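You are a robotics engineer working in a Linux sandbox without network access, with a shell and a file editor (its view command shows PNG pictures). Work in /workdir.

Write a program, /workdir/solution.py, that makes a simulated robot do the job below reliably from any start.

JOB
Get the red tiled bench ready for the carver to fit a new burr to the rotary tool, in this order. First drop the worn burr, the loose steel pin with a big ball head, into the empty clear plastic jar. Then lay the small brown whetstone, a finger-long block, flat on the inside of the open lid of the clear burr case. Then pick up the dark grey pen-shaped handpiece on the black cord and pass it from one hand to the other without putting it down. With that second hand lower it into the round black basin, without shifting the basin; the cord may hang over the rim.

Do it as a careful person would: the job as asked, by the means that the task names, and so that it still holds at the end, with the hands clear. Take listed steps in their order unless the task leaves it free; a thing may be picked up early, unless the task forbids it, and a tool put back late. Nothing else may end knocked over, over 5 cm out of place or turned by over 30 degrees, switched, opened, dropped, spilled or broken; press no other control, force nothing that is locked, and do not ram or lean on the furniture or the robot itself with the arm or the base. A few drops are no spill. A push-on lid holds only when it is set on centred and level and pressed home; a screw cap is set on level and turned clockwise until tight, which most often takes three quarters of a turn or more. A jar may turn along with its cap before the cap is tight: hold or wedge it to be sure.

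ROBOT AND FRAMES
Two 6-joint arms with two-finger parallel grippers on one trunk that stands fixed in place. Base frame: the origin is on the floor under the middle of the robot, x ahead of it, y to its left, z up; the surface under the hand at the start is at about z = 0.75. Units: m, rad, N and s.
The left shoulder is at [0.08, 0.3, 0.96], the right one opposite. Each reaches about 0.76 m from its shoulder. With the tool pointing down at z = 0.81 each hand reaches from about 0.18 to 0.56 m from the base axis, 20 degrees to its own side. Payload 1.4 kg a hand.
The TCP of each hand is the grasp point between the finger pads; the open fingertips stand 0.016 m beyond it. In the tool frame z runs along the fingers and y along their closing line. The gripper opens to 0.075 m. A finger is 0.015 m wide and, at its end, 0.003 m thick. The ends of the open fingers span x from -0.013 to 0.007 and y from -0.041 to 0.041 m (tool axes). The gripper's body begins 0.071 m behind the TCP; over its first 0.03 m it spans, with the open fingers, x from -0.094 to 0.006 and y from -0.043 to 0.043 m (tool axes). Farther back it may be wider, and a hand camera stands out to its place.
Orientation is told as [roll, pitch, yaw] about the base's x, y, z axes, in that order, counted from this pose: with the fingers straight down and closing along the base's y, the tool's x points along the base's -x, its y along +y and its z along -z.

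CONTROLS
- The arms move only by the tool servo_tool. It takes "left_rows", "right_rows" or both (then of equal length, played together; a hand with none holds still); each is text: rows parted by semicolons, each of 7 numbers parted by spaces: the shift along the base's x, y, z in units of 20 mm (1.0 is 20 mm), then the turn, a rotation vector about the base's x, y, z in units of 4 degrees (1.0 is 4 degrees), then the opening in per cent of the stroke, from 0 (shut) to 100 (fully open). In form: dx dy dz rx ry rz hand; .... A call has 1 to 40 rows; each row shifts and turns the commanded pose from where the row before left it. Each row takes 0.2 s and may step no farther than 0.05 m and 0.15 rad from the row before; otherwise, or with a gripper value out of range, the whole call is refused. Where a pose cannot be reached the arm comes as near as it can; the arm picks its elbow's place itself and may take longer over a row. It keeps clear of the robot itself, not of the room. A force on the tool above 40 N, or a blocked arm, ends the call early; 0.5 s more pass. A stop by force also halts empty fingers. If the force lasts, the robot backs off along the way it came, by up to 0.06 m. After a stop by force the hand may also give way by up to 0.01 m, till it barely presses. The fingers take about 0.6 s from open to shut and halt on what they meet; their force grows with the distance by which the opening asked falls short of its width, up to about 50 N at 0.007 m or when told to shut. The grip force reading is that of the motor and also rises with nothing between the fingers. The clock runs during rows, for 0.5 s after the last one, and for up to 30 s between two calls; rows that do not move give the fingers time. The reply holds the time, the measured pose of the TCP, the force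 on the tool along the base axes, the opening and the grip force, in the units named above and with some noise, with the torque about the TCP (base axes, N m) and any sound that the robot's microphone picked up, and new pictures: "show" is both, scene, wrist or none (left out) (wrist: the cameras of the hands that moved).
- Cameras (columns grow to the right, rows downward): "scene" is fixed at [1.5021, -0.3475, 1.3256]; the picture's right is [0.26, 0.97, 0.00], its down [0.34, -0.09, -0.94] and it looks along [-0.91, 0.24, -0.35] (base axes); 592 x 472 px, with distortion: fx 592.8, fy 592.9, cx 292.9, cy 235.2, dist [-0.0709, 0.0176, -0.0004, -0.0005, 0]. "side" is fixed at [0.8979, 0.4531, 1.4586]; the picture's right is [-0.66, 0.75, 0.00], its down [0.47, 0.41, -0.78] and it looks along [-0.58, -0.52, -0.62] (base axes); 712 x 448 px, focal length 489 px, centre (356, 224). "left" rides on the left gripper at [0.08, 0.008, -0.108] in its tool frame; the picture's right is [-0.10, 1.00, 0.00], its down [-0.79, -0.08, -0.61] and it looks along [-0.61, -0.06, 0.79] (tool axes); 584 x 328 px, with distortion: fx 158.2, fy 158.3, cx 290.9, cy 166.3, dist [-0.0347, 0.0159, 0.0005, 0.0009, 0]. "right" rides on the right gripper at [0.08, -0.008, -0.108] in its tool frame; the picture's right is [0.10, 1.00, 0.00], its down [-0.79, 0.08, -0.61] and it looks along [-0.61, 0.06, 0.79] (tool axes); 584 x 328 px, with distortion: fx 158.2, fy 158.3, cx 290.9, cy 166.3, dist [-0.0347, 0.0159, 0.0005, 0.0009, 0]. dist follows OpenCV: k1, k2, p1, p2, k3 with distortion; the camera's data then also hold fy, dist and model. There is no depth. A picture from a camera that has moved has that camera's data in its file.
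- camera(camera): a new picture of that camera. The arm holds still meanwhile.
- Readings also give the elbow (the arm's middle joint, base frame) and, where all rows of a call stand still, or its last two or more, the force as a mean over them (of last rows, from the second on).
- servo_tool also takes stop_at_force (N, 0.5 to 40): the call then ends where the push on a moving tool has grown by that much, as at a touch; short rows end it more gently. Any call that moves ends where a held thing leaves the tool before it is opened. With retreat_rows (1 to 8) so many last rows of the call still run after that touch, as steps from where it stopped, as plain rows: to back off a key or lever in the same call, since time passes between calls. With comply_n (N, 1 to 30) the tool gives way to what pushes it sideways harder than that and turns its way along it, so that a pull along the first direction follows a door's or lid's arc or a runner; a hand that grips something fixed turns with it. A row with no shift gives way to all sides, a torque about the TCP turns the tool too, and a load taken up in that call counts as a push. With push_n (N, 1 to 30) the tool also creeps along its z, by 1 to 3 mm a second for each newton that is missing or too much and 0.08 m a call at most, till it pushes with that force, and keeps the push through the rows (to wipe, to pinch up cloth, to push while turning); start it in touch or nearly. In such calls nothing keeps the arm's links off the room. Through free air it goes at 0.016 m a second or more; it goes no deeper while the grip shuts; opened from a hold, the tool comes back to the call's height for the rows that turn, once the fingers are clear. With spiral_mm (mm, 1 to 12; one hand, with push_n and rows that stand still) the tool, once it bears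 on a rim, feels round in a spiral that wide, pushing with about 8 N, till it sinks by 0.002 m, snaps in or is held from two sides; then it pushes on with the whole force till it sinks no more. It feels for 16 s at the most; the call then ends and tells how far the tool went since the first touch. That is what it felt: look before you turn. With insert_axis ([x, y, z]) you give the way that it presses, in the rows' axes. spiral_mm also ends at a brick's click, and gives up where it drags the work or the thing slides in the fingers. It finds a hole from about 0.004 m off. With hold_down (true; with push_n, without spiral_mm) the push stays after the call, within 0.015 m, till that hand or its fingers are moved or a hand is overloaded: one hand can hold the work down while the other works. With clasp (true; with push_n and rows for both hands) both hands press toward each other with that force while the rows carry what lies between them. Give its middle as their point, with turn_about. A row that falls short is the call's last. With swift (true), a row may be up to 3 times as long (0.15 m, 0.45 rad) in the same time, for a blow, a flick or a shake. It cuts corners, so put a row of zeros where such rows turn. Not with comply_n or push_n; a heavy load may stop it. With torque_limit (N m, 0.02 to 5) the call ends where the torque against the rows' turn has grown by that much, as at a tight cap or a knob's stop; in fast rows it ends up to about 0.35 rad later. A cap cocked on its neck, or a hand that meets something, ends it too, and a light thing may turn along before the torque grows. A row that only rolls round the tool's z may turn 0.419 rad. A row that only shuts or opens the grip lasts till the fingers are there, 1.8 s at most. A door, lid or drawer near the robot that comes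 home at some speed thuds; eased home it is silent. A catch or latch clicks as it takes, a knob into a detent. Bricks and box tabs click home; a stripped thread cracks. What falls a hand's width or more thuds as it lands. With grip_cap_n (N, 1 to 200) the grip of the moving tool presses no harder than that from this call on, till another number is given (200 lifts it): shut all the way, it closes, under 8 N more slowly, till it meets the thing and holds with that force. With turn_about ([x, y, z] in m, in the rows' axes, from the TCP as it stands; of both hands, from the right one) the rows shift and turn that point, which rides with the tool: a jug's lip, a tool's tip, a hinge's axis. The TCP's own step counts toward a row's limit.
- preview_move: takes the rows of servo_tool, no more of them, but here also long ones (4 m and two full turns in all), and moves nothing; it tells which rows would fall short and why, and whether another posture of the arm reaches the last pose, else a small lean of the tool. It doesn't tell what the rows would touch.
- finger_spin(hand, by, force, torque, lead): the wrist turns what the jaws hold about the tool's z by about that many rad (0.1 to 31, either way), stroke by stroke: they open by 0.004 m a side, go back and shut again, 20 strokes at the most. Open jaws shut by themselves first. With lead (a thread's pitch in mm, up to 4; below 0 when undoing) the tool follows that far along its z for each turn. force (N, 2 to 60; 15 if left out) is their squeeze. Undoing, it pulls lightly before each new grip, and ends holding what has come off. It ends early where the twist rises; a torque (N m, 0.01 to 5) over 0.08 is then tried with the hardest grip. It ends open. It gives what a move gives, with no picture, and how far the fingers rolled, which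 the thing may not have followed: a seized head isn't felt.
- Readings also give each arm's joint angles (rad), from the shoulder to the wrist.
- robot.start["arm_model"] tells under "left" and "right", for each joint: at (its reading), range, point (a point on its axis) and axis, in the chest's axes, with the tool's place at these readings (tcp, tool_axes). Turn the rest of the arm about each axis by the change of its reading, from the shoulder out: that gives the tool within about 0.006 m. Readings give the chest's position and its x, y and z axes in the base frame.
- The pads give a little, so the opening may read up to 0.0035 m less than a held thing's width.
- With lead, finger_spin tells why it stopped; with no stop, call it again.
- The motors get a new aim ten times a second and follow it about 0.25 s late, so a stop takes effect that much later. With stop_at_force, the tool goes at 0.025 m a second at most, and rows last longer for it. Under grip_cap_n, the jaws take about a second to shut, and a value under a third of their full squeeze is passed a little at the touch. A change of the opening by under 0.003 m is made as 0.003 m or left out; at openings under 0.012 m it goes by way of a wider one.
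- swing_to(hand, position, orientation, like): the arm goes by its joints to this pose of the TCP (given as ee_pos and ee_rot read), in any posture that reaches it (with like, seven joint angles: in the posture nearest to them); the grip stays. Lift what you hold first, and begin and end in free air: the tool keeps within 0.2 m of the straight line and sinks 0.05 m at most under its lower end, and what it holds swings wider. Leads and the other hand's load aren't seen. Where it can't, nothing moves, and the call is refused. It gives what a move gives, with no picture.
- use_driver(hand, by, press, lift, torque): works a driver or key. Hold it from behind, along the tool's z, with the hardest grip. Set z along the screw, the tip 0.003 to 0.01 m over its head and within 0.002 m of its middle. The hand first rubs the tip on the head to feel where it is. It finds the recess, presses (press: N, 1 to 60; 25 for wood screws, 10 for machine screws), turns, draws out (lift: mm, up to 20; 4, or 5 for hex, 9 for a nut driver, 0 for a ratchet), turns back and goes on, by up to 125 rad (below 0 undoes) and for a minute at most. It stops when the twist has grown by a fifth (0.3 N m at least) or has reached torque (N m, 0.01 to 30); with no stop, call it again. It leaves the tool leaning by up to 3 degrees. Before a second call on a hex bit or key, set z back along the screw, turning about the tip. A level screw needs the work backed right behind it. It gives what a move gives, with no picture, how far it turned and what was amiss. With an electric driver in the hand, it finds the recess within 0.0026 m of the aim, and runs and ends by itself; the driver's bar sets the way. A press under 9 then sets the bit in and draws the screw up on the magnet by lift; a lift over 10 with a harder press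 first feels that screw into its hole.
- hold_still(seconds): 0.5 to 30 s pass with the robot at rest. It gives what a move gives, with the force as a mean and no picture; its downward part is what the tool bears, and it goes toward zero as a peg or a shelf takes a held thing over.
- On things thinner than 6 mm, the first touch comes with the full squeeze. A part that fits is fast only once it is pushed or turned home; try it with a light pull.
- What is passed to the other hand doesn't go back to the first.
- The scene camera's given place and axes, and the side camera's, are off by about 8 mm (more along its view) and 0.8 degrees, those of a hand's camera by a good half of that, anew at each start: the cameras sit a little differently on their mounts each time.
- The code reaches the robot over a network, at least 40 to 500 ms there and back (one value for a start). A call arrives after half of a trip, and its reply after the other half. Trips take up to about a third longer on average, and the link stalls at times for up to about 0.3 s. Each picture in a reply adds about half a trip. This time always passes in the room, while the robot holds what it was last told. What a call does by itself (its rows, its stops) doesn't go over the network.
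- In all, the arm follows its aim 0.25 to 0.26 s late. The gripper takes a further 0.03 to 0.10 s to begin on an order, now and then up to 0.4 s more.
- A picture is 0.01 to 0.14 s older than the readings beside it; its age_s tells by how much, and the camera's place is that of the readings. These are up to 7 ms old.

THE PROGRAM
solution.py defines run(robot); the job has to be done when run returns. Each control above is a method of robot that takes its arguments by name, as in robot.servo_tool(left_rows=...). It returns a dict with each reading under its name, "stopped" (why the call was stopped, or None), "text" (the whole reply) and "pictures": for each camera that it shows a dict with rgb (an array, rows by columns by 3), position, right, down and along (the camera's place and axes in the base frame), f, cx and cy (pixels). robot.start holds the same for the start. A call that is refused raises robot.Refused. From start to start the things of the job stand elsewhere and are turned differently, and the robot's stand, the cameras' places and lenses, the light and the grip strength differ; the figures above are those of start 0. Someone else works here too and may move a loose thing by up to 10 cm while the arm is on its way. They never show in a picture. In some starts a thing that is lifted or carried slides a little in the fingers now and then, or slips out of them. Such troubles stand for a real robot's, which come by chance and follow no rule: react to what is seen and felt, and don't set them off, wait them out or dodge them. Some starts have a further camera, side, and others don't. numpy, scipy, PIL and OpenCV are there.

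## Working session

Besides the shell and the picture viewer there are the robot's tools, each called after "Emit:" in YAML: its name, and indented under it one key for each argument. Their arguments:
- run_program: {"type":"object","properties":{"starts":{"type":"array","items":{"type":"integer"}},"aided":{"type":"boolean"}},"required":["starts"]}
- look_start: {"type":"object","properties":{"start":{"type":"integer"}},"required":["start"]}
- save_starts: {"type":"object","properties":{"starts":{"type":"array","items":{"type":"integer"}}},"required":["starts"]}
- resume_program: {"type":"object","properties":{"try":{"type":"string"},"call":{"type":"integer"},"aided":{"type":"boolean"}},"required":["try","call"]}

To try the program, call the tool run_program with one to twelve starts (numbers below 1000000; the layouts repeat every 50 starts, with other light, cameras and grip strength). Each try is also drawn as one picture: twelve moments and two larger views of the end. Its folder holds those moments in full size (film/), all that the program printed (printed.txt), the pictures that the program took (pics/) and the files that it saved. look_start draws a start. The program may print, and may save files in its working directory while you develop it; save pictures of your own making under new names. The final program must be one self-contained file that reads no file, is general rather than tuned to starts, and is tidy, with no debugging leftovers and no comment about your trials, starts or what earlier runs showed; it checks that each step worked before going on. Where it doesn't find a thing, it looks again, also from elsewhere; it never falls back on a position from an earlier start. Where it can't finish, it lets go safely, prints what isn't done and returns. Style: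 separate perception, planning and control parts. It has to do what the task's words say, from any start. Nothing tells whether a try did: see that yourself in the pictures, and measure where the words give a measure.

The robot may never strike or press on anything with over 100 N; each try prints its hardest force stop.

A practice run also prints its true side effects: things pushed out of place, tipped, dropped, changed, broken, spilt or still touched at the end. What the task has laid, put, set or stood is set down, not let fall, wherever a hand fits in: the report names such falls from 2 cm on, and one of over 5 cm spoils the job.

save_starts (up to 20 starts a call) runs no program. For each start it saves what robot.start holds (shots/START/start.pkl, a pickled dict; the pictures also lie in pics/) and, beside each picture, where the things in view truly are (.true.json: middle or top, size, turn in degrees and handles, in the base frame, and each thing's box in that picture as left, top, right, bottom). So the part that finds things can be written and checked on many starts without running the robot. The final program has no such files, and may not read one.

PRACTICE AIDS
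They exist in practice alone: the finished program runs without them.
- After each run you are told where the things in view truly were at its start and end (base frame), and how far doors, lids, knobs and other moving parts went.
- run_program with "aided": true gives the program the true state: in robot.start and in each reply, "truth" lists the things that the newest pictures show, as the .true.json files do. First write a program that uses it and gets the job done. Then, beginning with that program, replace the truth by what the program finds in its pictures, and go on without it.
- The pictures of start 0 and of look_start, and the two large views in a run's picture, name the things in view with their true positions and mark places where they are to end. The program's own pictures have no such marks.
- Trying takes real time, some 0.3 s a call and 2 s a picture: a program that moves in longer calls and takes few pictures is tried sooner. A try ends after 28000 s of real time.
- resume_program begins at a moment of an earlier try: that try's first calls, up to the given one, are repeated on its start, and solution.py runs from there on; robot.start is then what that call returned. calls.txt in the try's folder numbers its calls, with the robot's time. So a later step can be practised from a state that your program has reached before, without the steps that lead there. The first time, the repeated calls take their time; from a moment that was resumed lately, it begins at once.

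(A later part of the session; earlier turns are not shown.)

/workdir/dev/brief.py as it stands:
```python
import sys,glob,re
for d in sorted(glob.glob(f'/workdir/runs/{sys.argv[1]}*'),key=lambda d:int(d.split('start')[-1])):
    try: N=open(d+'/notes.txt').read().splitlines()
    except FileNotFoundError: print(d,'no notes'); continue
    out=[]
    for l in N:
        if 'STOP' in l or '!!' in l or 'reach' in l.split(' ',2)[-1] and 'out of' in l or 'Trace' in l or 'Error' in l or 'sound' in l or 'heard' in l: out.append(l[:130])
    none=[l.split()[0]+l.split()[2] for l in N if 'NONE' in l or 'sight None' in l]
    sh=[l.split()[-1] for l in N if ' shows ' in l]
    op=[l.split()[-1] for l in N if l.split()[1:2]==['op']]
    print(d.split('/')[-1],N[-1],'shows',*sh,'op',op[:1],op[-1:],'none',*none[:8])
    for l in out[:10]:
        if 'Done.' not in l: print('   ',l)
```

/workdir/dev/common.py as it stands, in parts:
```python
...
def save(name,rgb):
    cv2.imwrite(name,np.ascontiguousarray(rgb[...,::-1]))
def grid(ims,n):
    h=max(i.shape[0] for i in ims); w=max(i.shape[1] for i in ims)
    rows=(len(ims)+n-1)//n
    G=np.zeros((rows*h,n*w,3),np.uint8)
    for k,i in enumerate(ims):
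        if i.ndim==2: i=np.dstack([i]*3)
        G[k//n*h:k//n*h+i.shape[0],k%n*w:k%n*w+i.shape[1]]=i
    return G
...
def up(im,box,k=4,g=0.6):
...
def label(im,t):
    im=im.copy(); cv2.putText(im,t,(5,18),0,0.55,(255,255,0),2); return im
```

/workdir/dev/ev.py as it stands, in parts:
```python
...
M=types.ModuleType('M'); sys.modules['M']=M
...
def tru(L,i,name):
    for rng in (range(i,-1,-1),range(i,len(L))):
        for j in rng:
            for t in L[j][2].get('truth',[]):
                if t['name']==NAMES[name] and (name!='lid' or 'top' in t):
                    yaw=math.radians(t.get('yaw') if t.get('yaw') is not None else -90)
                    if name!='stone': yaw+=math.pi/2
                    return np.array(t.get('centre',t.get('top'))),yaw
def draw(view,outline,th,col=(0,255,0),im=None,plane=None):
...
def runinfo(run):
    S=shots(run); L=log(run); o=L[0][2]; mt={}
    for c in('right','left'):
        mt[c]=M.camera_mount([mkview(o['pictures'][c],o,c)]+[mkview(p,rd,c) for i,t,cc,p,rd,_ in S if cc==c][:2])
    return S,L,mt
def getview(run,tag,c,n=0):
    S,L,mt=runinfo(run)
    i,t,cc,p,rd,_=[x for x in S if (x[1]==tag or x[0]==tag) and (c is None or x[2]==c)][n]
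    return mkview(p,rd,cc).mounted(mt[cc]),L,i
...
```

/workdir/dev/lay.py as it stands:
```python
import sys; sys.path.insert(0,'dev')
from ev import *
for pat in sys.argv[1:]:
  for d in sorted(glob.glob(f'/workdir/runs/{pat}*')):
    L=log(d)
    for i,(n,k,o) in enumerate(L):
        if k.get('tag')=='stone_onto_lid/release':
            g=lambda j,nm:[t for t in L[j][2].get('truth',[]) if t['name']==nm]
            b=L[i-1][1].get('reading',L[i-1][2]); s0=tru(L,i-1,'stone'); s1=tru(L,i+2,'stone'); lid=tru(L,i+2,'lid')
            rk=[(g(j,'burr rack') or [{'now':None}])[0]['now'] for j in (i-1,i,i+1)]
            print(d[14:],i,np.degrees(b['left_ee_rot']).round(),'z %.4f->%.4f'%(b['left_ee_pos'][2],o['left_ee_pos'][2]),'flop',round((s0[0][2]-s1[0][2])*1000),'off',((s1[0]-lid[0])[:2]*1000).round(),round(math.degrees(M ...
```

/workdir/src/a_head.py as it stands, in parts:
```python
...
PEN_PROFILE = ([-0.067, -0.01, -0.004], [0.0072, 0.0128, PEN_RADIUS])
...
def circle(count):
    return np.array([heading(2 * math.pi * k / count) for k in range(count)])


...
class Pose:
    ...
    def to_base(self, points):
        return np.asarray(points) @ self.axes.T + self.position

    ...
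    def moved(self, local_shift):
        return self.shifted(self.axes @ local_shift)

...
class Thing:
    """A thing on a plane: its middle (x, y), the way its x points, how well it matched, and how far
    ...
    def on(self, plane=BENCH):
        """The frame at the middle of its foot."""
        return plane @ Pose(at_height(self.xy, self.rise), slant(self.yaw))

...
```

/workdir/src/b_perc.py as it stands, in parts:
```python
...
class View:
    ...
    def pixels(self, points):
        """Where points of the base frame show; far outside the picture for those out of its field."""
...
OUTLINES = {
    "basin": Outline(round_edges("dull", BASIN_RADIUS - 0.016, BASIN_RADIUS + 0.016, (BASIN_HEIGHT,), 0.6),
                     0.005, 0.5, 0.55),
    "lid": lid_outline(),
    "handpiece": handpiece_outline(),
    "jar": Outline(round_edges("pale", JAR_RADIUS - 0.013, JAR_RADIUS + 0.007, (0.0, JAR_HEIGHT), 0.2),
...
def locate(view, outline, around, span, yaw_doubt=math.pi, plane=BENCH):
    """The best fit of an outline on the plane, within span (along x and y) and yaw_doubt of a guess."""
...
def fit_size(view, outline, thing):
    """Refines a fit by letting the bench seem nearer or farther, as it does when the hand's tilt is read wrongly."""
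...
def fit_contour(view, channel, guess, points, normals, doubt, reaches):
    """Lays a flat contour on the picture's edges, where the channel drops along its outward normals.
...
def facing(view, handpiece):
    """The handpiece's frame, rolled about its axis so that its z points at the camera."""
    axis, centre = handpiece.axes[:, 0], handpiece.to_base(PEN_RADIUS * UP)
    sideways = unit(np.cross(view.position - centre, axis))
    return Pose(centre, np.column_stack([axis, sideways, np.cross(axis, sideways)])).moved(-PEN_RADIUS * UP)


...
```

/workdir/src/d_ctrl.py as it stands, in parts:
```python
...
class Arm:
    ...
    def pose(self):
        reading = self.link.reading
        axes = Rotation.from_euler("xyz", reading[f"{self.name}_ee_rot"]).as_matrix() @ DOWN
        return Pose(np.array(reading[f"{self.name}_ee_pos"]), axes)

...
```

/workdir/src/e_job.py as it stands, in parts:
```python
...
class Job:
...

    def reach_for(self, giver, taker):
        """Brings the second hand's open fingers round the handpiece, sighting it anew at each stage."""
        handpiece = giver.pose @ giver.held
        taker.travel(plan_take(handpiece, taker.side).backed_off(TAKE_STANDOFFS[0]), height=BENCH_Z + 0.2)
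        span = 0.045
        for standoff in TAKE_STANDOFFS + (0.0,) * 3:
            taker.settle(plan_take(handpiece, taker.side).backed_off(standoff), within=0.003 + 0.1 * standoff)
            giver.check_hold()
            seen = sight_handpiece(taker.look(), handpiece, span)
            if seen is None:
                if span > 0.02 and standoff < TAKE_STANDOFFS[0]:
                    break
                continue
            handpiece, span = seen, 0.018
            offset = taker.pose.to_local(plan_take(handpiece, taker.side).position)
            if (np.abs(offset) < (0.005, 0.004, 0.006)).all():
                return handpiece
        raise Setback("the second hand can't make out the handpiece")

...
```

Emit:
run_program:
  starts: [14,7,15,16,17,18]
  aided: true

```text
start 14: the program ran to its end; ended at 345 s after 229 calls; force stops 0; side effects: none; picture: runs/011_start14/film.png
truly, at the start (base frame, m): round burr middle [0.356, -0.17, 0.753], turned -90.0 degrees; plastic jar top [0.45, -0.35, 0.753], turned -90.0 degrees; small whetstone middle [0.266, 0.208, 0.757], turned 164.0 degrees; burr case lid top [0.463, 0.23, 0.754], turned -90.0 degrees; rotary handpiece middle [0.49, -0.21, 0.763], turned -90.0 degrees; black rubber basin top [0.47, 0.02, 0.754], turned -90.0 degrees; glue bottle middle [0.4, 0.45, 0.799], turned -90.0 degrees; burr case lid middle [0.463, 0.23, 0.753], turned to 180.0 degrees (shut 0.0, open 180.0); plastic jar middle [0.45, -0.35, 0.797], turned -90.0 degrees; collet ring middle [0.491, -0.21, 0.763], turned to 0.0 degrees (shut 0.0, open 60.0); burr rack middle [0.53, 0.23, 0.762], turned to 38.7 degrees (shut 0.0, open 75.0); drum burr middle [0.543, 0.221, 0.772], turned -90.0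 degrees; burr case middle [0.54, 0.23, 0.756], turned -90.0 degrees; needle burr middle [0.543, 0.181, 0.772], turned -90.0 degrees; black rubber basin middle [0.47, 0.02, 0.786], turned -90.0 degrees; marking scriber middle [0.33, 0.533, 0.759], turned -90.0 degrees
truly, at the end (base frame, m): round burr middle [0.446, -0.358, 0.757], turned -102.0 degrees; plastic jar top [0.45, -0.35, 0.753], turned -90.0 degrees; small whetstone middle [0.459, 0.231, 0.761], turned 92.0 degrees; burr case lid top [0.463, 0.23, 0.754], turned -90.0 degrees; rotary handpiece middle [0.472, 0.026, 0.784], turned -3.0 degrees; black rubber basin top [0.47, 0.02, 0.754], turned -90.0 degrees; plastic jar middle [0.45, -0.35, 0.797], turned -90.0 degrees; glue bottle middle [0.4, 0.45, 0.799], turned -90.0 degrees; burr case lid middle [0.463, 0.23, 0.753], turned to 180.0 degrees (shut 0.0, open 180.0); needle burr middle [0.541, 0.268, 0.771], turned -90.0 degrees; ball burr middle [0.541, 0.273, 0.771], turned -90.0 degrees; drum burr middle [0.543, 0.279, 0.772], turned -90.0 degrees; flame burr middle [0.54, 0.256, 0.77], turned -90.0 degrees; cone burr middle [0.543, 0.262, 0.772], turned -90.0 degrees; drum burr middle [0.54, 0.25, 0.77], turned -90.0 degrees; burr rack middle [0.53, 0.23, 0.762], turned to 38.7 degrees (shut 0.0, open 75.0)
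truly, parts that move: burr case lid turns from 0 (shut) to 180 (open) degrees: 180 at the start, 180 to 180 on the way, 180 at the end; collet ring turns from 0 (shut) to 60 (open) degrees: 0 at the start, 0 to 0 on the way, 0 at the end; burr rack turns from 0 (shut) to 75 (open) degrees: 38.7 at the start, 38.7 to 38.7 on the way, 38.7 at the end; power switch turns from -14 (shut) to 14 (open) degrees: -14 at the start, -14 to -14 on the way, -14 at the end; direction switch slides from 0 (shut) to 16 (open) mm: 0 at the start, 0 to 0 on the way, 0 at the end
Setback in laying the whetstone on the lid: the looks at the stone don't agree.
Setback in laying the whetstone on the lid: the looks at the stone don't agree.
Setback in laying the whetstone on the lid: the looks at the stone don't agree.
Done.

start 7: the program ran to its end; ended at 647 s after 265 calls; force stops 0; side effects: none; picture: runs/011_start7/film.png
truly, at the start (base frame, m): round burr middle [0.456, -0.12, 0.753], turned -90.0 degrees; plastic jar top [0.55, -0.3, 0.753], turned -90.0 degrees; small whetstone middle [0.485, 0.372, 0.757], turned 88.0 degrees; burr case lid top [0.563, 0.28, 0.754], turned -90.0 degrees; rotary handpiece middle [0.59, -0.16, 0.763], turned -90.0 degrees; black rubber basin top [0.57, 0.07, 0.754], turned -90.0 degrees; plastic jar middle [0.55, -0.3, 0.797], turned -90.0 degrees; collet ring middle [0.591, -0.16, 0.763], turned to 0.0 degrees (shut 0.0, open 60.0); handpiece rest middle [0.71, -0.4, 0.765], turned -90.0 degrees; handpiece cord middle [0.746, -0.237, 0.757]; black rubber basin middle [0.57, 0.07, 0.786], turned -90.0 degrees
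truly, at the end (base frame, m): round burr middle [0.569, -0.297, 0.778], turned -123.0 degrees; plastic jar top [0.549, -0.3, 0.753], turned -90.0 degrees; small whetstone middle [0.544, 0.412, 0.757], turned 71.0 degrees; burr case lid top [0.563, 0.28, 0.754], turned -90.0 degrees; rotary handpiece middle [0.59, -0.16, 0.763], turned -90.0 degrees; black rubber basin top [0.57, 0.07, 0.754], turned -90.0 degrees; plastic jar middle [0.549, -0.3, 0.797], turned -90.0 degrees; burr case lid middle [0.563, 0.28, 0.753], turned to 180.0 degrees (shut 0.0, open 180.0); glue bottle middle [0.5, 0.5, 0.799], turned -90.0 degrees; collet ring middle [0.591, -0.16, 0.763], turned to 0.0 degrees (shut 0.0, open 60.0); burr rack middle [0.63, 0.28, 0.762], turned to 38.7 degrees (shut 0.0, open 75.0); flame burr middle [0.64, 0.306, 0.77], turned -90.0 degrees; needle burr middle [0.643, 0.289, 0.772], turned -90.0 degrees; ball burr middle [0.639, 0.294, 0.769], turned -90.0 degrees; drum burr middle [0.64, 0.3, 0.77], turned -90.0 degrees; flame burr middle [0.64, 0.277, 0.77], turned -90.0 degrees
truly, parts that move: collet ring turns from 0 (shut) to 60 (open) degrees: 0 at the start, 0 to 0 on the way, 0 at the end; burr case lid turns from 0 (shut) to 180 (open) degrees: 180 at the start, 180 to 180 on the way, 180 at the end; burr rack turns from 0 (shut) to 75 (open) degrees: 38.7 at the start, 38.7 to 38.7 on the way, 38.7 at the end; power switch turns from -14 (shut) to 14 (open) degrees: -14 at the start, -14 to -14 on the way, -14 at the end; direction switch slides from 0 (shut) to 16 (open) mm: 0 at the start, 0 to 0 on the way, 0 at the end
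Setback in laying the whetstone on the lid: the looks at the stone don't agree.
Setback in laying the whetstone on the lid: the looks at the stone don't agree.
Setback in laying the whetstone on the lid: the looks at the stone don't agree.
Setback in laying the whetstone on the lid: the looks at the stone don't agree.
Setback in laying the whetstone on the lid: the looks at the stone don't agree.
Setback in laying the whetstone on the lid: the looks at the stone don't agree.
Not done: laying the whetstone on the lid; passing the handpiece and lowering it into the basin.

start 15: the program ran to its end; ended at 394 s after 206 calls; force stops 0; side effects: none; picture: runs/011_start15/film.png
truly, at the start (base frame, m): round burr middle [0.406, -0.12, 0.753], turned -90.0 degrees; plastic jar top [0.5, -0.3, 0.753], turned -90.0 degrees; small whetstone middle [0.408, 0.358, 0.757], turned 106.0 degrees; burr case lid top [0.513, 0.28, 0.754], turned -90.0 degrees; rotary handpiece middle [0.54, -0.16, 0.763], turned -90.0 degrees; black rubber basin top [0.52, 0.07, 0.754], turned -90.0 degrees; plastic jar middle [0.5, -0.3, 0.797], turned -90.0 degrees; collet ring middle [0.541, -0.16, 0.763], turned to 0.0 degrees (shut 0.0, open 60.0); handpiece rest middle [0.66, -0.4, 0.765], turned -90.0 degrees; handpiece cord middle [0.696, -0.237, 0.757]; black rubber basin middle [0.52, 0.07, 0.786], turned -90.0 degrees; burr case lid middle [0.513, 0.28, 0.753], turned to 180.0 degrees (shut 0.0, open 180.0); pale stick offcut middle [0.786, -0.158, 0.756], turned -68.0 degrees
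truly, at the end (base frame, m): round burr middle [0.498, -0.296, 0.757], turned -117.0 degrees; plastic jar top [0.499, -0.3, 0.753], turned -90.0 degrees; small whetstone middle [0.508, 0.273, 0.761], turned -89.0 degrees; burr case lid top [0.513, 0.28, 0.754], turned -90.0 degrees; rotary handpiece middle [0.537, -0.155, 0.764], turned -90.0 degrees; black rubber basin top [0.52, 0.07, 0.754], turned -90.0 degrees; plastic jar middle [0.499, -0.3, 0.797], turned -90.0 degrees; burr case lid middle [0.513, 0.28, 0.753], turned to 180.0 degrees (shut 0.0, open 180.0); glue bottle middle [0.45, 0.5, 0.799], turned -90.0 degrees; collet ring middle [0.538, -0.155, 0.764], turned to -0.0 degrees (shut 0.0, open 60.0); burr rack middle [0.58, 0.28, 0.762], turned to 36.7 degrees (shut 0.0, open 75.0); needle burr middle [0.594, 0.289, 0.772], turned -90.0 degrees; drum burr middle [0.594, 0.329, 0.772], turned -90.0 degrees; ball burr middle [0.592, 0.236, 0.77], turned -90.0 degrees; burr case middle [0.59, 0.28, 0.756], turned -90.0 degrees; black rubber basin middle [0.52, 0.07, 0.786], turned -90.0 degrees
truly, parts that move: collet ring turns from 0 (shut) to 60 (open) degrees: 0 at the start, 0 to 0 on the way, -0 at the end; burr case lid turns from 0 (shut) to 180 (open) degrees: 180 at the start, 180 to 180 on the way, 180 at the end; burr rack turns from 0 (shut) to 75 (open) degrees: 38.7 at the start, 36.7 to 38.7 on the way, 36.7 at the end; burr case lid turns from 0 (shut) to 180 (open) degrees: 180 at the start, 180 to 180 on the way, 180 at the end; power switch turns from -14 (shut) to 14 (open) degrees: -14 at the start, -14 to -14 on the way, -14 at the end
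Setback in passing the handpiece and lowering it into the basin: the second hand can't make out the handpiece.
Setback in passing the handpiece and lowering it into the basin: the second hand can't make out the handpiece.
Setback in passing the handpiece and lowering it into the basin: the second hand can't make out the handpiece.
Setback in passing the handpiece and lowering it into the basin: the second hand can't make out the handpiece.
Setback in passing the handpiece and lowering it into the basin: the second hand can't make out the handpiece.
Setback in passing the handpiece and lowering it into the basin: the second hand can't make out the handpiece.
Not done: passing the handpiece and lowering it into the basin.

start 16: the program ran to its end; ended at 268 s after 155 calls; force stops 0; side effects: none; picture: runs/011_start16/film.png
truly, at the start (base frame, m): round burr middle [0.356, -0.07, 0.753], turned -90.0 degrees; plastic jar top [0.45, -0.25, 0.753], turned -90.0 degrees; small whetstone middle [0.312, 0.343, 0.757], turned -163.0 degrees; burr case lid top [0.463, 0.33, 0.754], turned -90.0 degrees; rotary handpiece middle [0.49, -0.11, 0.763], turned -90.0 degrees; black rubber basin top [0.47, 0.12, 0.754], turned -90.0 degrees; plastic jar middle [0.45, -0.25, 0.797], turned -90.0 degrees; collet ring middle [0.491, -0.11, 0.763], turned to 0.0 degrees (shut 0.0, open 60.0); handpiece rest middle [0.61, -0.35, 0.765], turned -90.0 degrees; handpiece cord middle [0.646, -0.187, 0.757]; black rubber basin middle [0.47, 0.12, 0.786], turned -90.0 degrees; burr case lid middle [0.463, 0.33, 0.753], turned to 180.0 degrees (shut 0.0, open 180.0); large whetstone middle [0.63, -0.58, 0.764], turned -10.0 degrees; flame burr middle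 [0.543, 0.298, 0.772], turned -90.0 degrees; power switch middle [0.787, -0.316, 0.842], turned to -14.0 degrees (shut -14.0, open 14.0); burr rack middle [0.53, 0.33, 0.762], turned to 38.7 degrees (shut 0.0, open 75.0)
truly, at the end (base frame, m): round burr middle [0.447, -0.244, 0.757], turned -122.0 degrees; plastic jar top [0.45, -0.25, 0.753], turned -90.0 degrees; small whetstone middle [0.459, 0.33, 0.761], turned -93.0 degrees; burr case lid top [0.463, 0.33, 0.754], turned -90.0 degrees; rotary handpiece middle [0.48, 0.121, 0.786], turned 11.0 degrees; black rubber basin top [0.47, 0.12, 0.754], turned -90.0 degrees; plastic jar middle [0.45, -0.25, 0.797], turned -90.0 degrees; burr case lid middle [0.463, 0.33, 0.753], turned to 180.0 degrees (shut 0.0, open 180.0); burr rack middle [0.53, 0.33, 0.762], turned to 38.6 degrees (shut 0.0, open 75.0); drum burr middle [0.539, 0.292, 0.769], turned -90.0 degrees; needle burr middle [0.543, 0.281, 0.772], turned -90.0 degrees; flame burr middle [0.543, 0.298, 0.772], turned -90.0 degrees; flame burr middle [0.54, 0.327, 0.77], turned -90.0 degrees; ball burr middle [0.542, 0.287, 0.771], turned -90.0 degrees; cone burr middle [0.54, 0.333, 0.77], turned -90.0 degrees; drum burr middle [0.543, 0.321, 0.772], turned -90.0 degrees
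truly, parts that move: collet ring turns from 0 (shut) to 60 (open) degrees: 0 at the start, 0 to 0 on the way, 0 at the end; burr case lid turns from 0 (shut) to 180 (open) degrees: 180 at the start, 180 to 180 on the way, 180 at the end; power switch turns from -14 (shut) to 14 (open) degrees: -14 at the start, -14 to -14 on the way, -14 at the end; burr rack turns from 0 (shut) to 75 (open) degrees: 38.7 at the start, 38.6 to 38.7 on the way, 38.6 at the end; burr case lid turns from 0 (shut) to 180 (open) degrees: 180 at the start, 180 to 180 on the way, 180 at the end; direction switch slides from 0 (shut) to 16 (open) mm: 0 at the start, 0 to 0 on the way, 0 at the end; speed dial turns from 0 (shut) to 270 (open) degrees: 0 at the start, 0 to 0 on the way, 0 at the end
Done.

start 17: the program ran to its end; ended at 281 s after 167 calls; force stops 0; side effects: none; picture: runs/011_start17/film.png
truly, at the start (base frame, m): round burr middle [0.406, -0.17, 0.753], turned -90.0 degrees; plastic jar top [0.5, -0.35, 0.753], turned -90.0 degrees; small whetstone middle [0.365, 0.289, 0.757], turned 88.0 degrees; burr case lid top [0.513, 0.23, 0.754], turned -90.0 degrees; rotary handpiece middle [0.54, -0.21, 0.763], turned -90.0 degrees; black rubber basin top [0.52, 0.02, 0.754], turned -90.0 degrees; glue bottle middle [0.45, 0.45, 0.799], turned -90.0 degrees; burr case lid middle [0.513, 0.23, 0.753], turned to 180.0 degrees (shut 0.0, open 180.0); plastic jar middle [0.5, -0.35, 0.797], turned -90.0 degrees; marking scriber middle [0.38, 0.533, 0.759], turned -90.0 degrees; drum burr middle [0.593, 0.279, 0.772], turned -90.0 degrees; flame burr middle [0.59, 0.256, 0.77], turned -90.0 degrees; cone burr middle [0.593, 0.262, 0.772],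 turned -90.0 degrees; drum burr middle [0.59, 0.25, 0.77], turned -90.0 degrees; burr rack middle [0.58, 0.23, 0.762], turned to 38.7 degrees (shut 0.0, open 75.0); ball burr middle [0.589, 0.244, 0.769], turned -90.0 degrees
truly, at the end (base frame, m): round burr middle [0.495, -0.351, 0.757], turned -82.0 degrees; plastic jar top [0.5, -0.35, 0.753], turned -90.0 degrees; small whetstone middle [0.509, 0.222, 0.761], turned 88.0 degrees; burr case lid top [0.513, 0.23, 0.754], turned -90.0 degrees; rotary handpiece middle [0.522, 0.025, 0.784], turned -14.0 degrees; black rubber basin top [0.52, 0.02, 0.754], turned -90.0 degrees; plastic jar middle [0.5, -0.35, 0.797], turned -90.0 degrees; glue bottle middle [0.45, 0.45, 0.799], turned -90.0 degrees; burr case lid middle [0.513, 0.23, 0.753], turned to 180.0 degrees (shut 0.0, open 180.0); needle burr middle [0.591, 0.268, 0.771], turned -90.0 degrees; ball burr middle [0.591, 0.273, 0.771], turned -90.0 degrees; drum burr middle [0.593, 0.279, 0.772], turned -90.0 degrees; flame burr middle [0.59, 0.256, 0.77], turned -90.0 degrees; burr rack middle [0.58, 0.23, 0.762], turned to 38.6 degrees (shut 0.0, open 75.0); cone burr middle [0.593, 0.262, 0.772], turned -90.0 degrees; drum burr middle [0.59, 0.25, 0.77], turned -90.0 degrees
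truly, parts that move: burr case lid turns from 0 (shut) to 180 (open) degrees: 180 at the start, 180 to 180 on the way, 180 at the end; burr rack turns from 0 (shut) to 75 (open) degrees: 38.7 at the start, 38.6 to 38.7 on the way, 38.6 at the end; collet ring turns from 0 (shut) to 60 (open) degrees: 0 at the start, 0 to 0 on the way, 0 at the end; power switch turns from -14 (shut) to 14 (open) degrees: -14 at the start, -14 to -14 on the way, -14 at the end
Done.

start 18: the program ran to its end; ended at 215 s after 150 calls; force stops 0; side effects: none; picture: runs/011_start18/film.png
truly, at the start (base frame, m): round burr middle [0.456, -0.12, 0.753], turned -90.0 degrees; plastic jar top [0.55, -0.3, 0.753], turned -90.0 degrees; small whetstone middle [0.357, 0.127, 0.757], turned 76.0 degrees; burr case lid top [0.563, 0.28, 0.754], turned -90.0 degrees; rotary handpiece middle [0.59, -0.16, 0.763], turned -90.0 degrees; black rubber basin top [0.57, 0.07, 0.754], turned -90.0 degrees; glue bottle middle [0.5, 0.5, 0.799], turned -90.0 degrees; burr case lid middle [0.563, 0.28, 0.753], turned to 180.0 degrees (shut 0.0, open 180.0); plastic jar middle [0.55, -0.3, 0.797], turned -90.0 degrees; burr rack middle [0.63, 0.28, 0.762], turned to 38.7 degrees (shut 0.0, open 75.0); drum burr middle [0.64, 0.3, 0.77], turned -90.0 degrees; flame burr middle [0.64, 0.277, 0.77], turned -90.0 degrees; ball burr middle [0.641, 0.323, 0.771], turned -90.0 degrees; cone burr middle [0.643, 0.312, 0.772], turned -90.0 degrees; drum burr middle [0.643, 0.329, 0.772], turned -90.0 degrees; drum burr middle [0.643, 0.271, 0.772], turned -90.0 degrees
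truly, at the end (base frame, m): round burr middle [0.547, -0.305, 0.757], turned -65.0 degrees; plastic jar top [0.549, -0.3, 0.753], turned -90.0 degrees; small whetstone middle [0.562, 0.28, 0.761], turned 91.0 degrees; burr case lid top [0.563, 0.28, 0.754], turned -90.0 degrees; rotary handpiece middle [0.576, 0.067, 0.785], turned 32.0 degrees; black rubber basin top [0.57, 0.07, 0.754], turned -90.0 degrees; plastic jar middle [0.549, -0.3, 0.797], turned -90.0 degrees; burr case lid middle [0.563, 0.28, 0.753], turned to 180.0 degrees (shut 0.0, open 180.0); glue bottle middle [0.5, 0.5, 0.799], turned -90.0 degrees; burr rack middle [0.63, 0.28, 0.762], turned to 38.6 degrees (shut 0.0, open 75.0); needle burr middle [0.641, 0.318, 0.771], turned -90.0 degrees; needle burr middle [0.643, 0.289, 0.772], turned -90.0 degrees; flame burr middle [0.64, 0.306, 0.77], turned -90.0 degrees; ball burr middle [0.639, 0.294, 0.769], turned -90.0 degrees; flame burr middle [0.64, 0.277, 0.77], turned -90.0 degrees; cone burr middle [0.64, 0.283, 0.77], turned -90.0 degrees
truly, parts that move: burr case lid turns from 0 (shut) to 180 (open) degrees: 180 at the start, 180 to 180 on the way, 180 at the end; burr rack turns from 0 (shut) to 75 (open) degrees: 38.7 at the start, 38.6 to 38.7 on the way, 38.6 at the end; collet ring turns from 0 (shut) to 60 (open) degrees: 0 at the start, 0 to 0 on the way, 0 at the end; power switch turns from -14 (shut) to 14 (open) degrees: -14 at the start, -14 to -14 on the way, -14 at the end; direction switch slides from 0 (shut) to 16 (open) mm: 0 at the start, 0 to 0 on the way, 0 at the end; burr case lid turns from 0 (shut) to 180 (open) degrees: 180 at the start, 180 to 180 on the way, 180 at the end
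Done.
```

```bash
cd /workdir && python dev/brief.py 011 | grep -v Setback | cut -c1-170; python dev/lay.py 011; grep "track stone" runs/011_start14/notes.txt | head -9 | cut -d' ' -f1,5-; echo; grep "track stone" runs/011_start7/notes.txt | head -9| cut -d' ' -f1,5-; grep "sight\|op " runs/011_start15/notes.txt | tail -n +7 | head -12
```

```text
011_start7 time 647.0 calls 266 shows 0.71 False:0.34 False:0.35 False:0.28 False:0.37 False:0.34 False:0.39 op [] [] none 54stone 56stone 60stone 64stone 68stone 72stone
    265 !! Not done: laying the whetstone on the lid; passing the handpiece and lowering it into the basin.
011_start14 time 345.1 calls 230 shows 1.0 False:0.36 False:0.37 False:0.38 False:0.36 True:0.98 0.99 op ['0.0281'] ['0.0215'] none
    227 handpiece_into_basin/confirm left hand out of reach, approached as far as the arm can: row 11 (row 11: joint 4 at its end (1 i
011_start15 time 393.9 calls 207 shows 1.0 False:0.35 True:0.98 op ['0.0281'] ['0.0281'] none 128None 131None 139None 141None 149None 152None 160None 162None
    206 !! Not done: passing the handpiece and lowering it into the basin.
011_start16 time 268.2 calls 156 shows 1.0 False:0.34 True:0.92 0.99 op ['0.0281'] ['0.0213'] none
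011_start17 time 280.5 calls 168 shows 1.0 False:0.33 True:0.93 1.0 op ['0.0283'] ['0.0209'] none 12burr
011_start18 time 214.7 calls 151 shows 1.0 False:0.37 True:0.92 1.0 op ['0.0281'] ['0.0216'] none
011_start14 161 [ -0. -12. -89.] z 0.7804->0.7805 flop 1 off [-4.  1.] 2 [38.7, 38.7, 38.7] F 3.0
011_start15 94 [  1. -24. -92.] z 0.7743->0.7701 flop 0 off [-5. -7.] 1 [38.6, 36.8, 36.7] F 5.5
011_start16 89 [ -1. -12.  89.] z 0.7698->0.7704 flop 0 off [-4.  0.] -3 [38.6, 38.6, 38.6] F 6.4
011_start17 104 [  0. -12.  88.] z 0.7702->0.7696 flop 0 off [-4. -8.] -2 [38.7, 38.6, 38.6] F 3.2
011_start18 85 [ -2. -12.  94.] z 0.7729->0.7727 flop 0 off [-1.  0.] 1 [38.7, 38.6, 38.6] F 1.9
48 [0.246 0.219] -16 s=0.93 rise=0 err=[-20.  11.] 0
50 [0.26  0.218] -15 s=0.80 rise=0 err=[-6. 10.] 1
52 [0.249 0.222] -12 s=0.85 rise=0 err=[-17.  14.] 4
54 [0.264 0.217] -19 s=0.84 rise=0 err=[-2.  9.] -3
56 [0.238 0.227] -15 s=0.90 rise=0 err=[-28.  19.] 1
58 [0.262 0.217] -15 s=0.79 rise=0 err=[-4.  9.] 1
60 [0.244 0.223] -13 s=0.87 rise=0 err=[-22.  15.] 3
71 [0.244 0.22 ] -15 s=0.91 rise=0 err=[-22.  12.] 1
73 [0.263 0.217] -15 s=0.79 rise=0 err=[-3.  9.] 1

52 [0.471 0.371] 74 s=0.90 rise=0 err=[-14.  -1.] -14
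54 NONE
56 NONE
58 [0.54  0.402] 62 s=0.76 rise=0 err=[ -4. -10.] -9
60 NONE
62 [0.538 0.416] 67 s=0.98 rise=0 err=[-6.  4.] -4
64 NONE
66 [0.536 0.416] 66 s=0.98 rise=0 err=[-8.  4.] -5
68 NONE
78 slid stone [ 2. -0. 15.] by -1.0 op 0.0273
80 slid stone [ 4. -0. 14.] by -2.3 op 0.0269
93 slid stone [ 6. -0. 13.] by -2.7 op 0.0277
121 op 0.0281
128 sight None
131 sight None
139 sight None
141 sight None
149 sight None
152 sight None
160 sight None
162 sight None
```

```bash
cd /workdir && cat > /tmp/a.py <<'E'
import sys; sys.path.insert(0,'dev')
from ev import *
ims=[]
for run,calls in (('011_start7',[54,62,64]),('011_start14',[50,52,56])):
  for i in calls:
    v,L,_=getview(run,i,'left'); c,yaw=tru(L,i,'stone')
    th=M.locate(v,M.OUTLINES['stone'],M.Thing(c[:2],yaw),0.03,4); th2=M.fit_size(v,M.OUTLINES['stone'],th)
    im=draw(v,M.OUTLINES['stone'],th)
    ims.append(label(up(im,(150,0,430,220),1.6,.7),f'{i} {th.score:.2f} {th2.score:.2f}')); print(i,c,v.pose.position,np.degrees(L[i][1]['reading']['left_ee_rot']).round())
for i in (128,131,141):
    v,L,_=getview('011_start15',i,'left'); ims.append(label(up(v.picture['rgb'],(150,30,430,250),1.6,.7),f'{i}'))
    rd=L[i][1]['reading']; print(i,rd['left_ee_pos'],rd['right_ee_pos'],np.degrees(rd['right_ee_rot']).round(),tru(L,i,'handpiece'))
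save('/tmp/a.png',grid(ims,3))
E
python /tmp/a.py
```

```text
54 [0.544 0.412 0.757] [0.4721 0.3662 0.8117] [ -1. -12.  74.]
62 [0.544 0.412 0.757] [0.5392 0.4001 0.9031] [  2. -11.  -0.]
64 [0.544 0.412 0.757] [0.5349 0.4081 0.8086] [ -1. -32.  67.]
50 [0.266 0.208 0.757] [0.2404 0.2183 0.8078] [ -0. -12. -16.]
52 [0.266 0.208 0.757] [0.2512 0.2207 0.8036] [  0. -11. -16.]
56 [0.266 0.208 0.757] [0.2569 0.2226 0.8046] [  0. -12. -18.]
128 [0.4608, -0.0504, 0.9318] [0.543, -0.1119, 0.8825] [ 57. -12. -17.] (array([ 0.502, -0.109,  0.886]), 0.0)
131 [0.4606, -0.0851, 0.9007] [0.5431, -0.112, 0.8825] [ 57. -12. -17.] (array([ 0.502, -0.109,  0.886]), 0.0)
141 [0.4516, -0.082, 0.8965] [0.5407, -0.1109, 0.8817] [ 57. -12. -16.] (array([ 0.5  , -0.109,  0.885]), 0.0)
```

View /tmp/a.png

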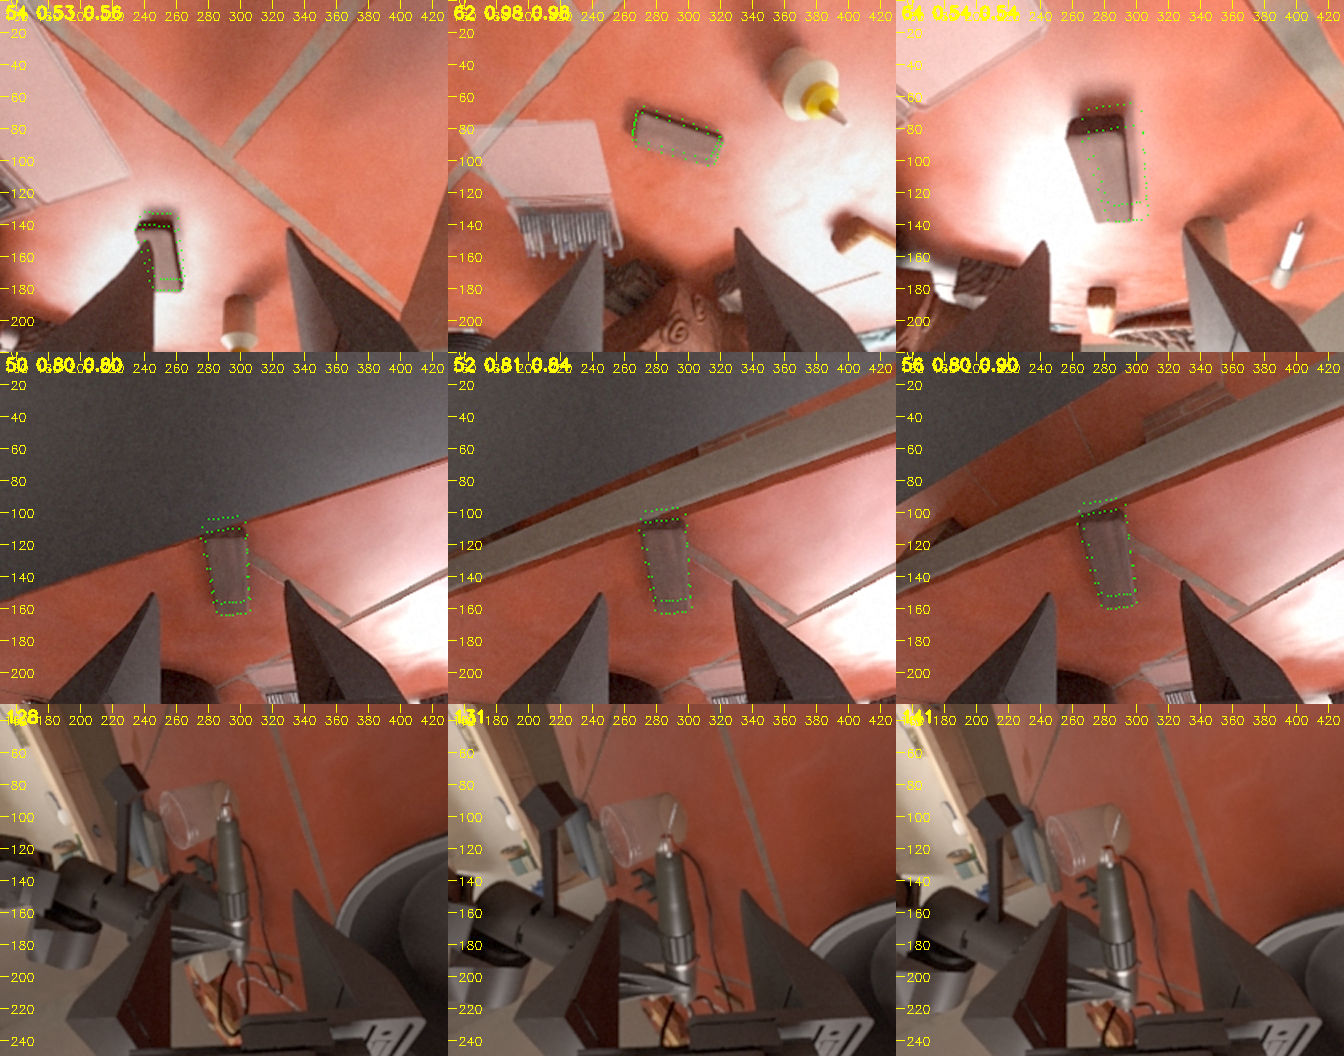

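```bash
cd /workdir && cat > /tmp/a.py <<'E'
import sys; sys.path.insert(0,'dev')
from ev import *
def dbg(view,guess,span):
    stations = np.linspace(-0.064, 0.006, 24); radii = np.interp(stations, *M.PEN_PROFILE)
    middle = np.array([stations.mean(), 0, M.PEN_RADIUS])
    points = [(s, side * r, M.PEN_RADIUS) for side in (-1, 1) for s, r in zip(stations, radii)]+[(M.PEN_PROFILE[0][0], y, M.PEN_RADIUS) for y in np.linspace(-0.005, 0.005, 6)]
    normals = np.repeat([-M.LEFT, M.LEFT, -M.AHEAD], [24,24,6], axis=0)
    plane = M.facing(view, guess)
    match = M.locate(view, M.HANDPIECE_FRONT, M.Thing(np.zeros(2)), span, 10 * span, plane)
    frame, ag = M.fit_contour(view, "grey", match.on(plane).moved(middle), points - middle, normals,(0.02, 0.01, 0.025, 0, 0.06, 0.15), (0.007, 0.005, 0.005))
    im=cv2.resize(view.picture['rgb'][60:240,230:350],None,fx=2.5,fy=2.5,interpolation=cv2.INTER_CUBIC); im=(255*(im/255.)**.6).astype(np.uint8)
    for F,col in((match.on(plane).moved(middle),(255,255,0)),(frame,(0,255,0))):
        for u,w in (view.pixels(F.to_base(points-middle))-(230,60)+.3)*2.5: cv2.circle(im,(int(u),int(w)),1,col,-1)
    ch=np.nan_to_num(view.channels['grey'],nan=-1)[60:240,230:350]; g=cv2.resize(np.clip((ch+1)/1*255,0,255).astype(np.uint8),None,fx=2.5,fy=2.5)
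    return label(im,f'{match.score:.2f} {ag:.2f}'),g
ims=[];gs=[]
for run,i in [('011_start15',i) for i in (128,131,141)]+[('010_start12',131),('010_start15',None)]:
    if i is None: i=[x for x in runinfo(run)[0] if 'reach_for' in x[1]][1][0]
    v,L,_=getview(run,i,'left'); c=tru(L,i,'handpiece')[0]
    rd=L[i][1]['reading']; 
    g=M.Pose(np.array(rd['right_ee_pos'])+(-0.047,0,-0.0135),np.eye(3))
    a,b=dbg(v,g,0.045); ims.append(a); gs.append(b)
save('/tmp/a.png',grid(ims+gs,5))
E
python /tmp/a.py
```

```text
(no output)
```

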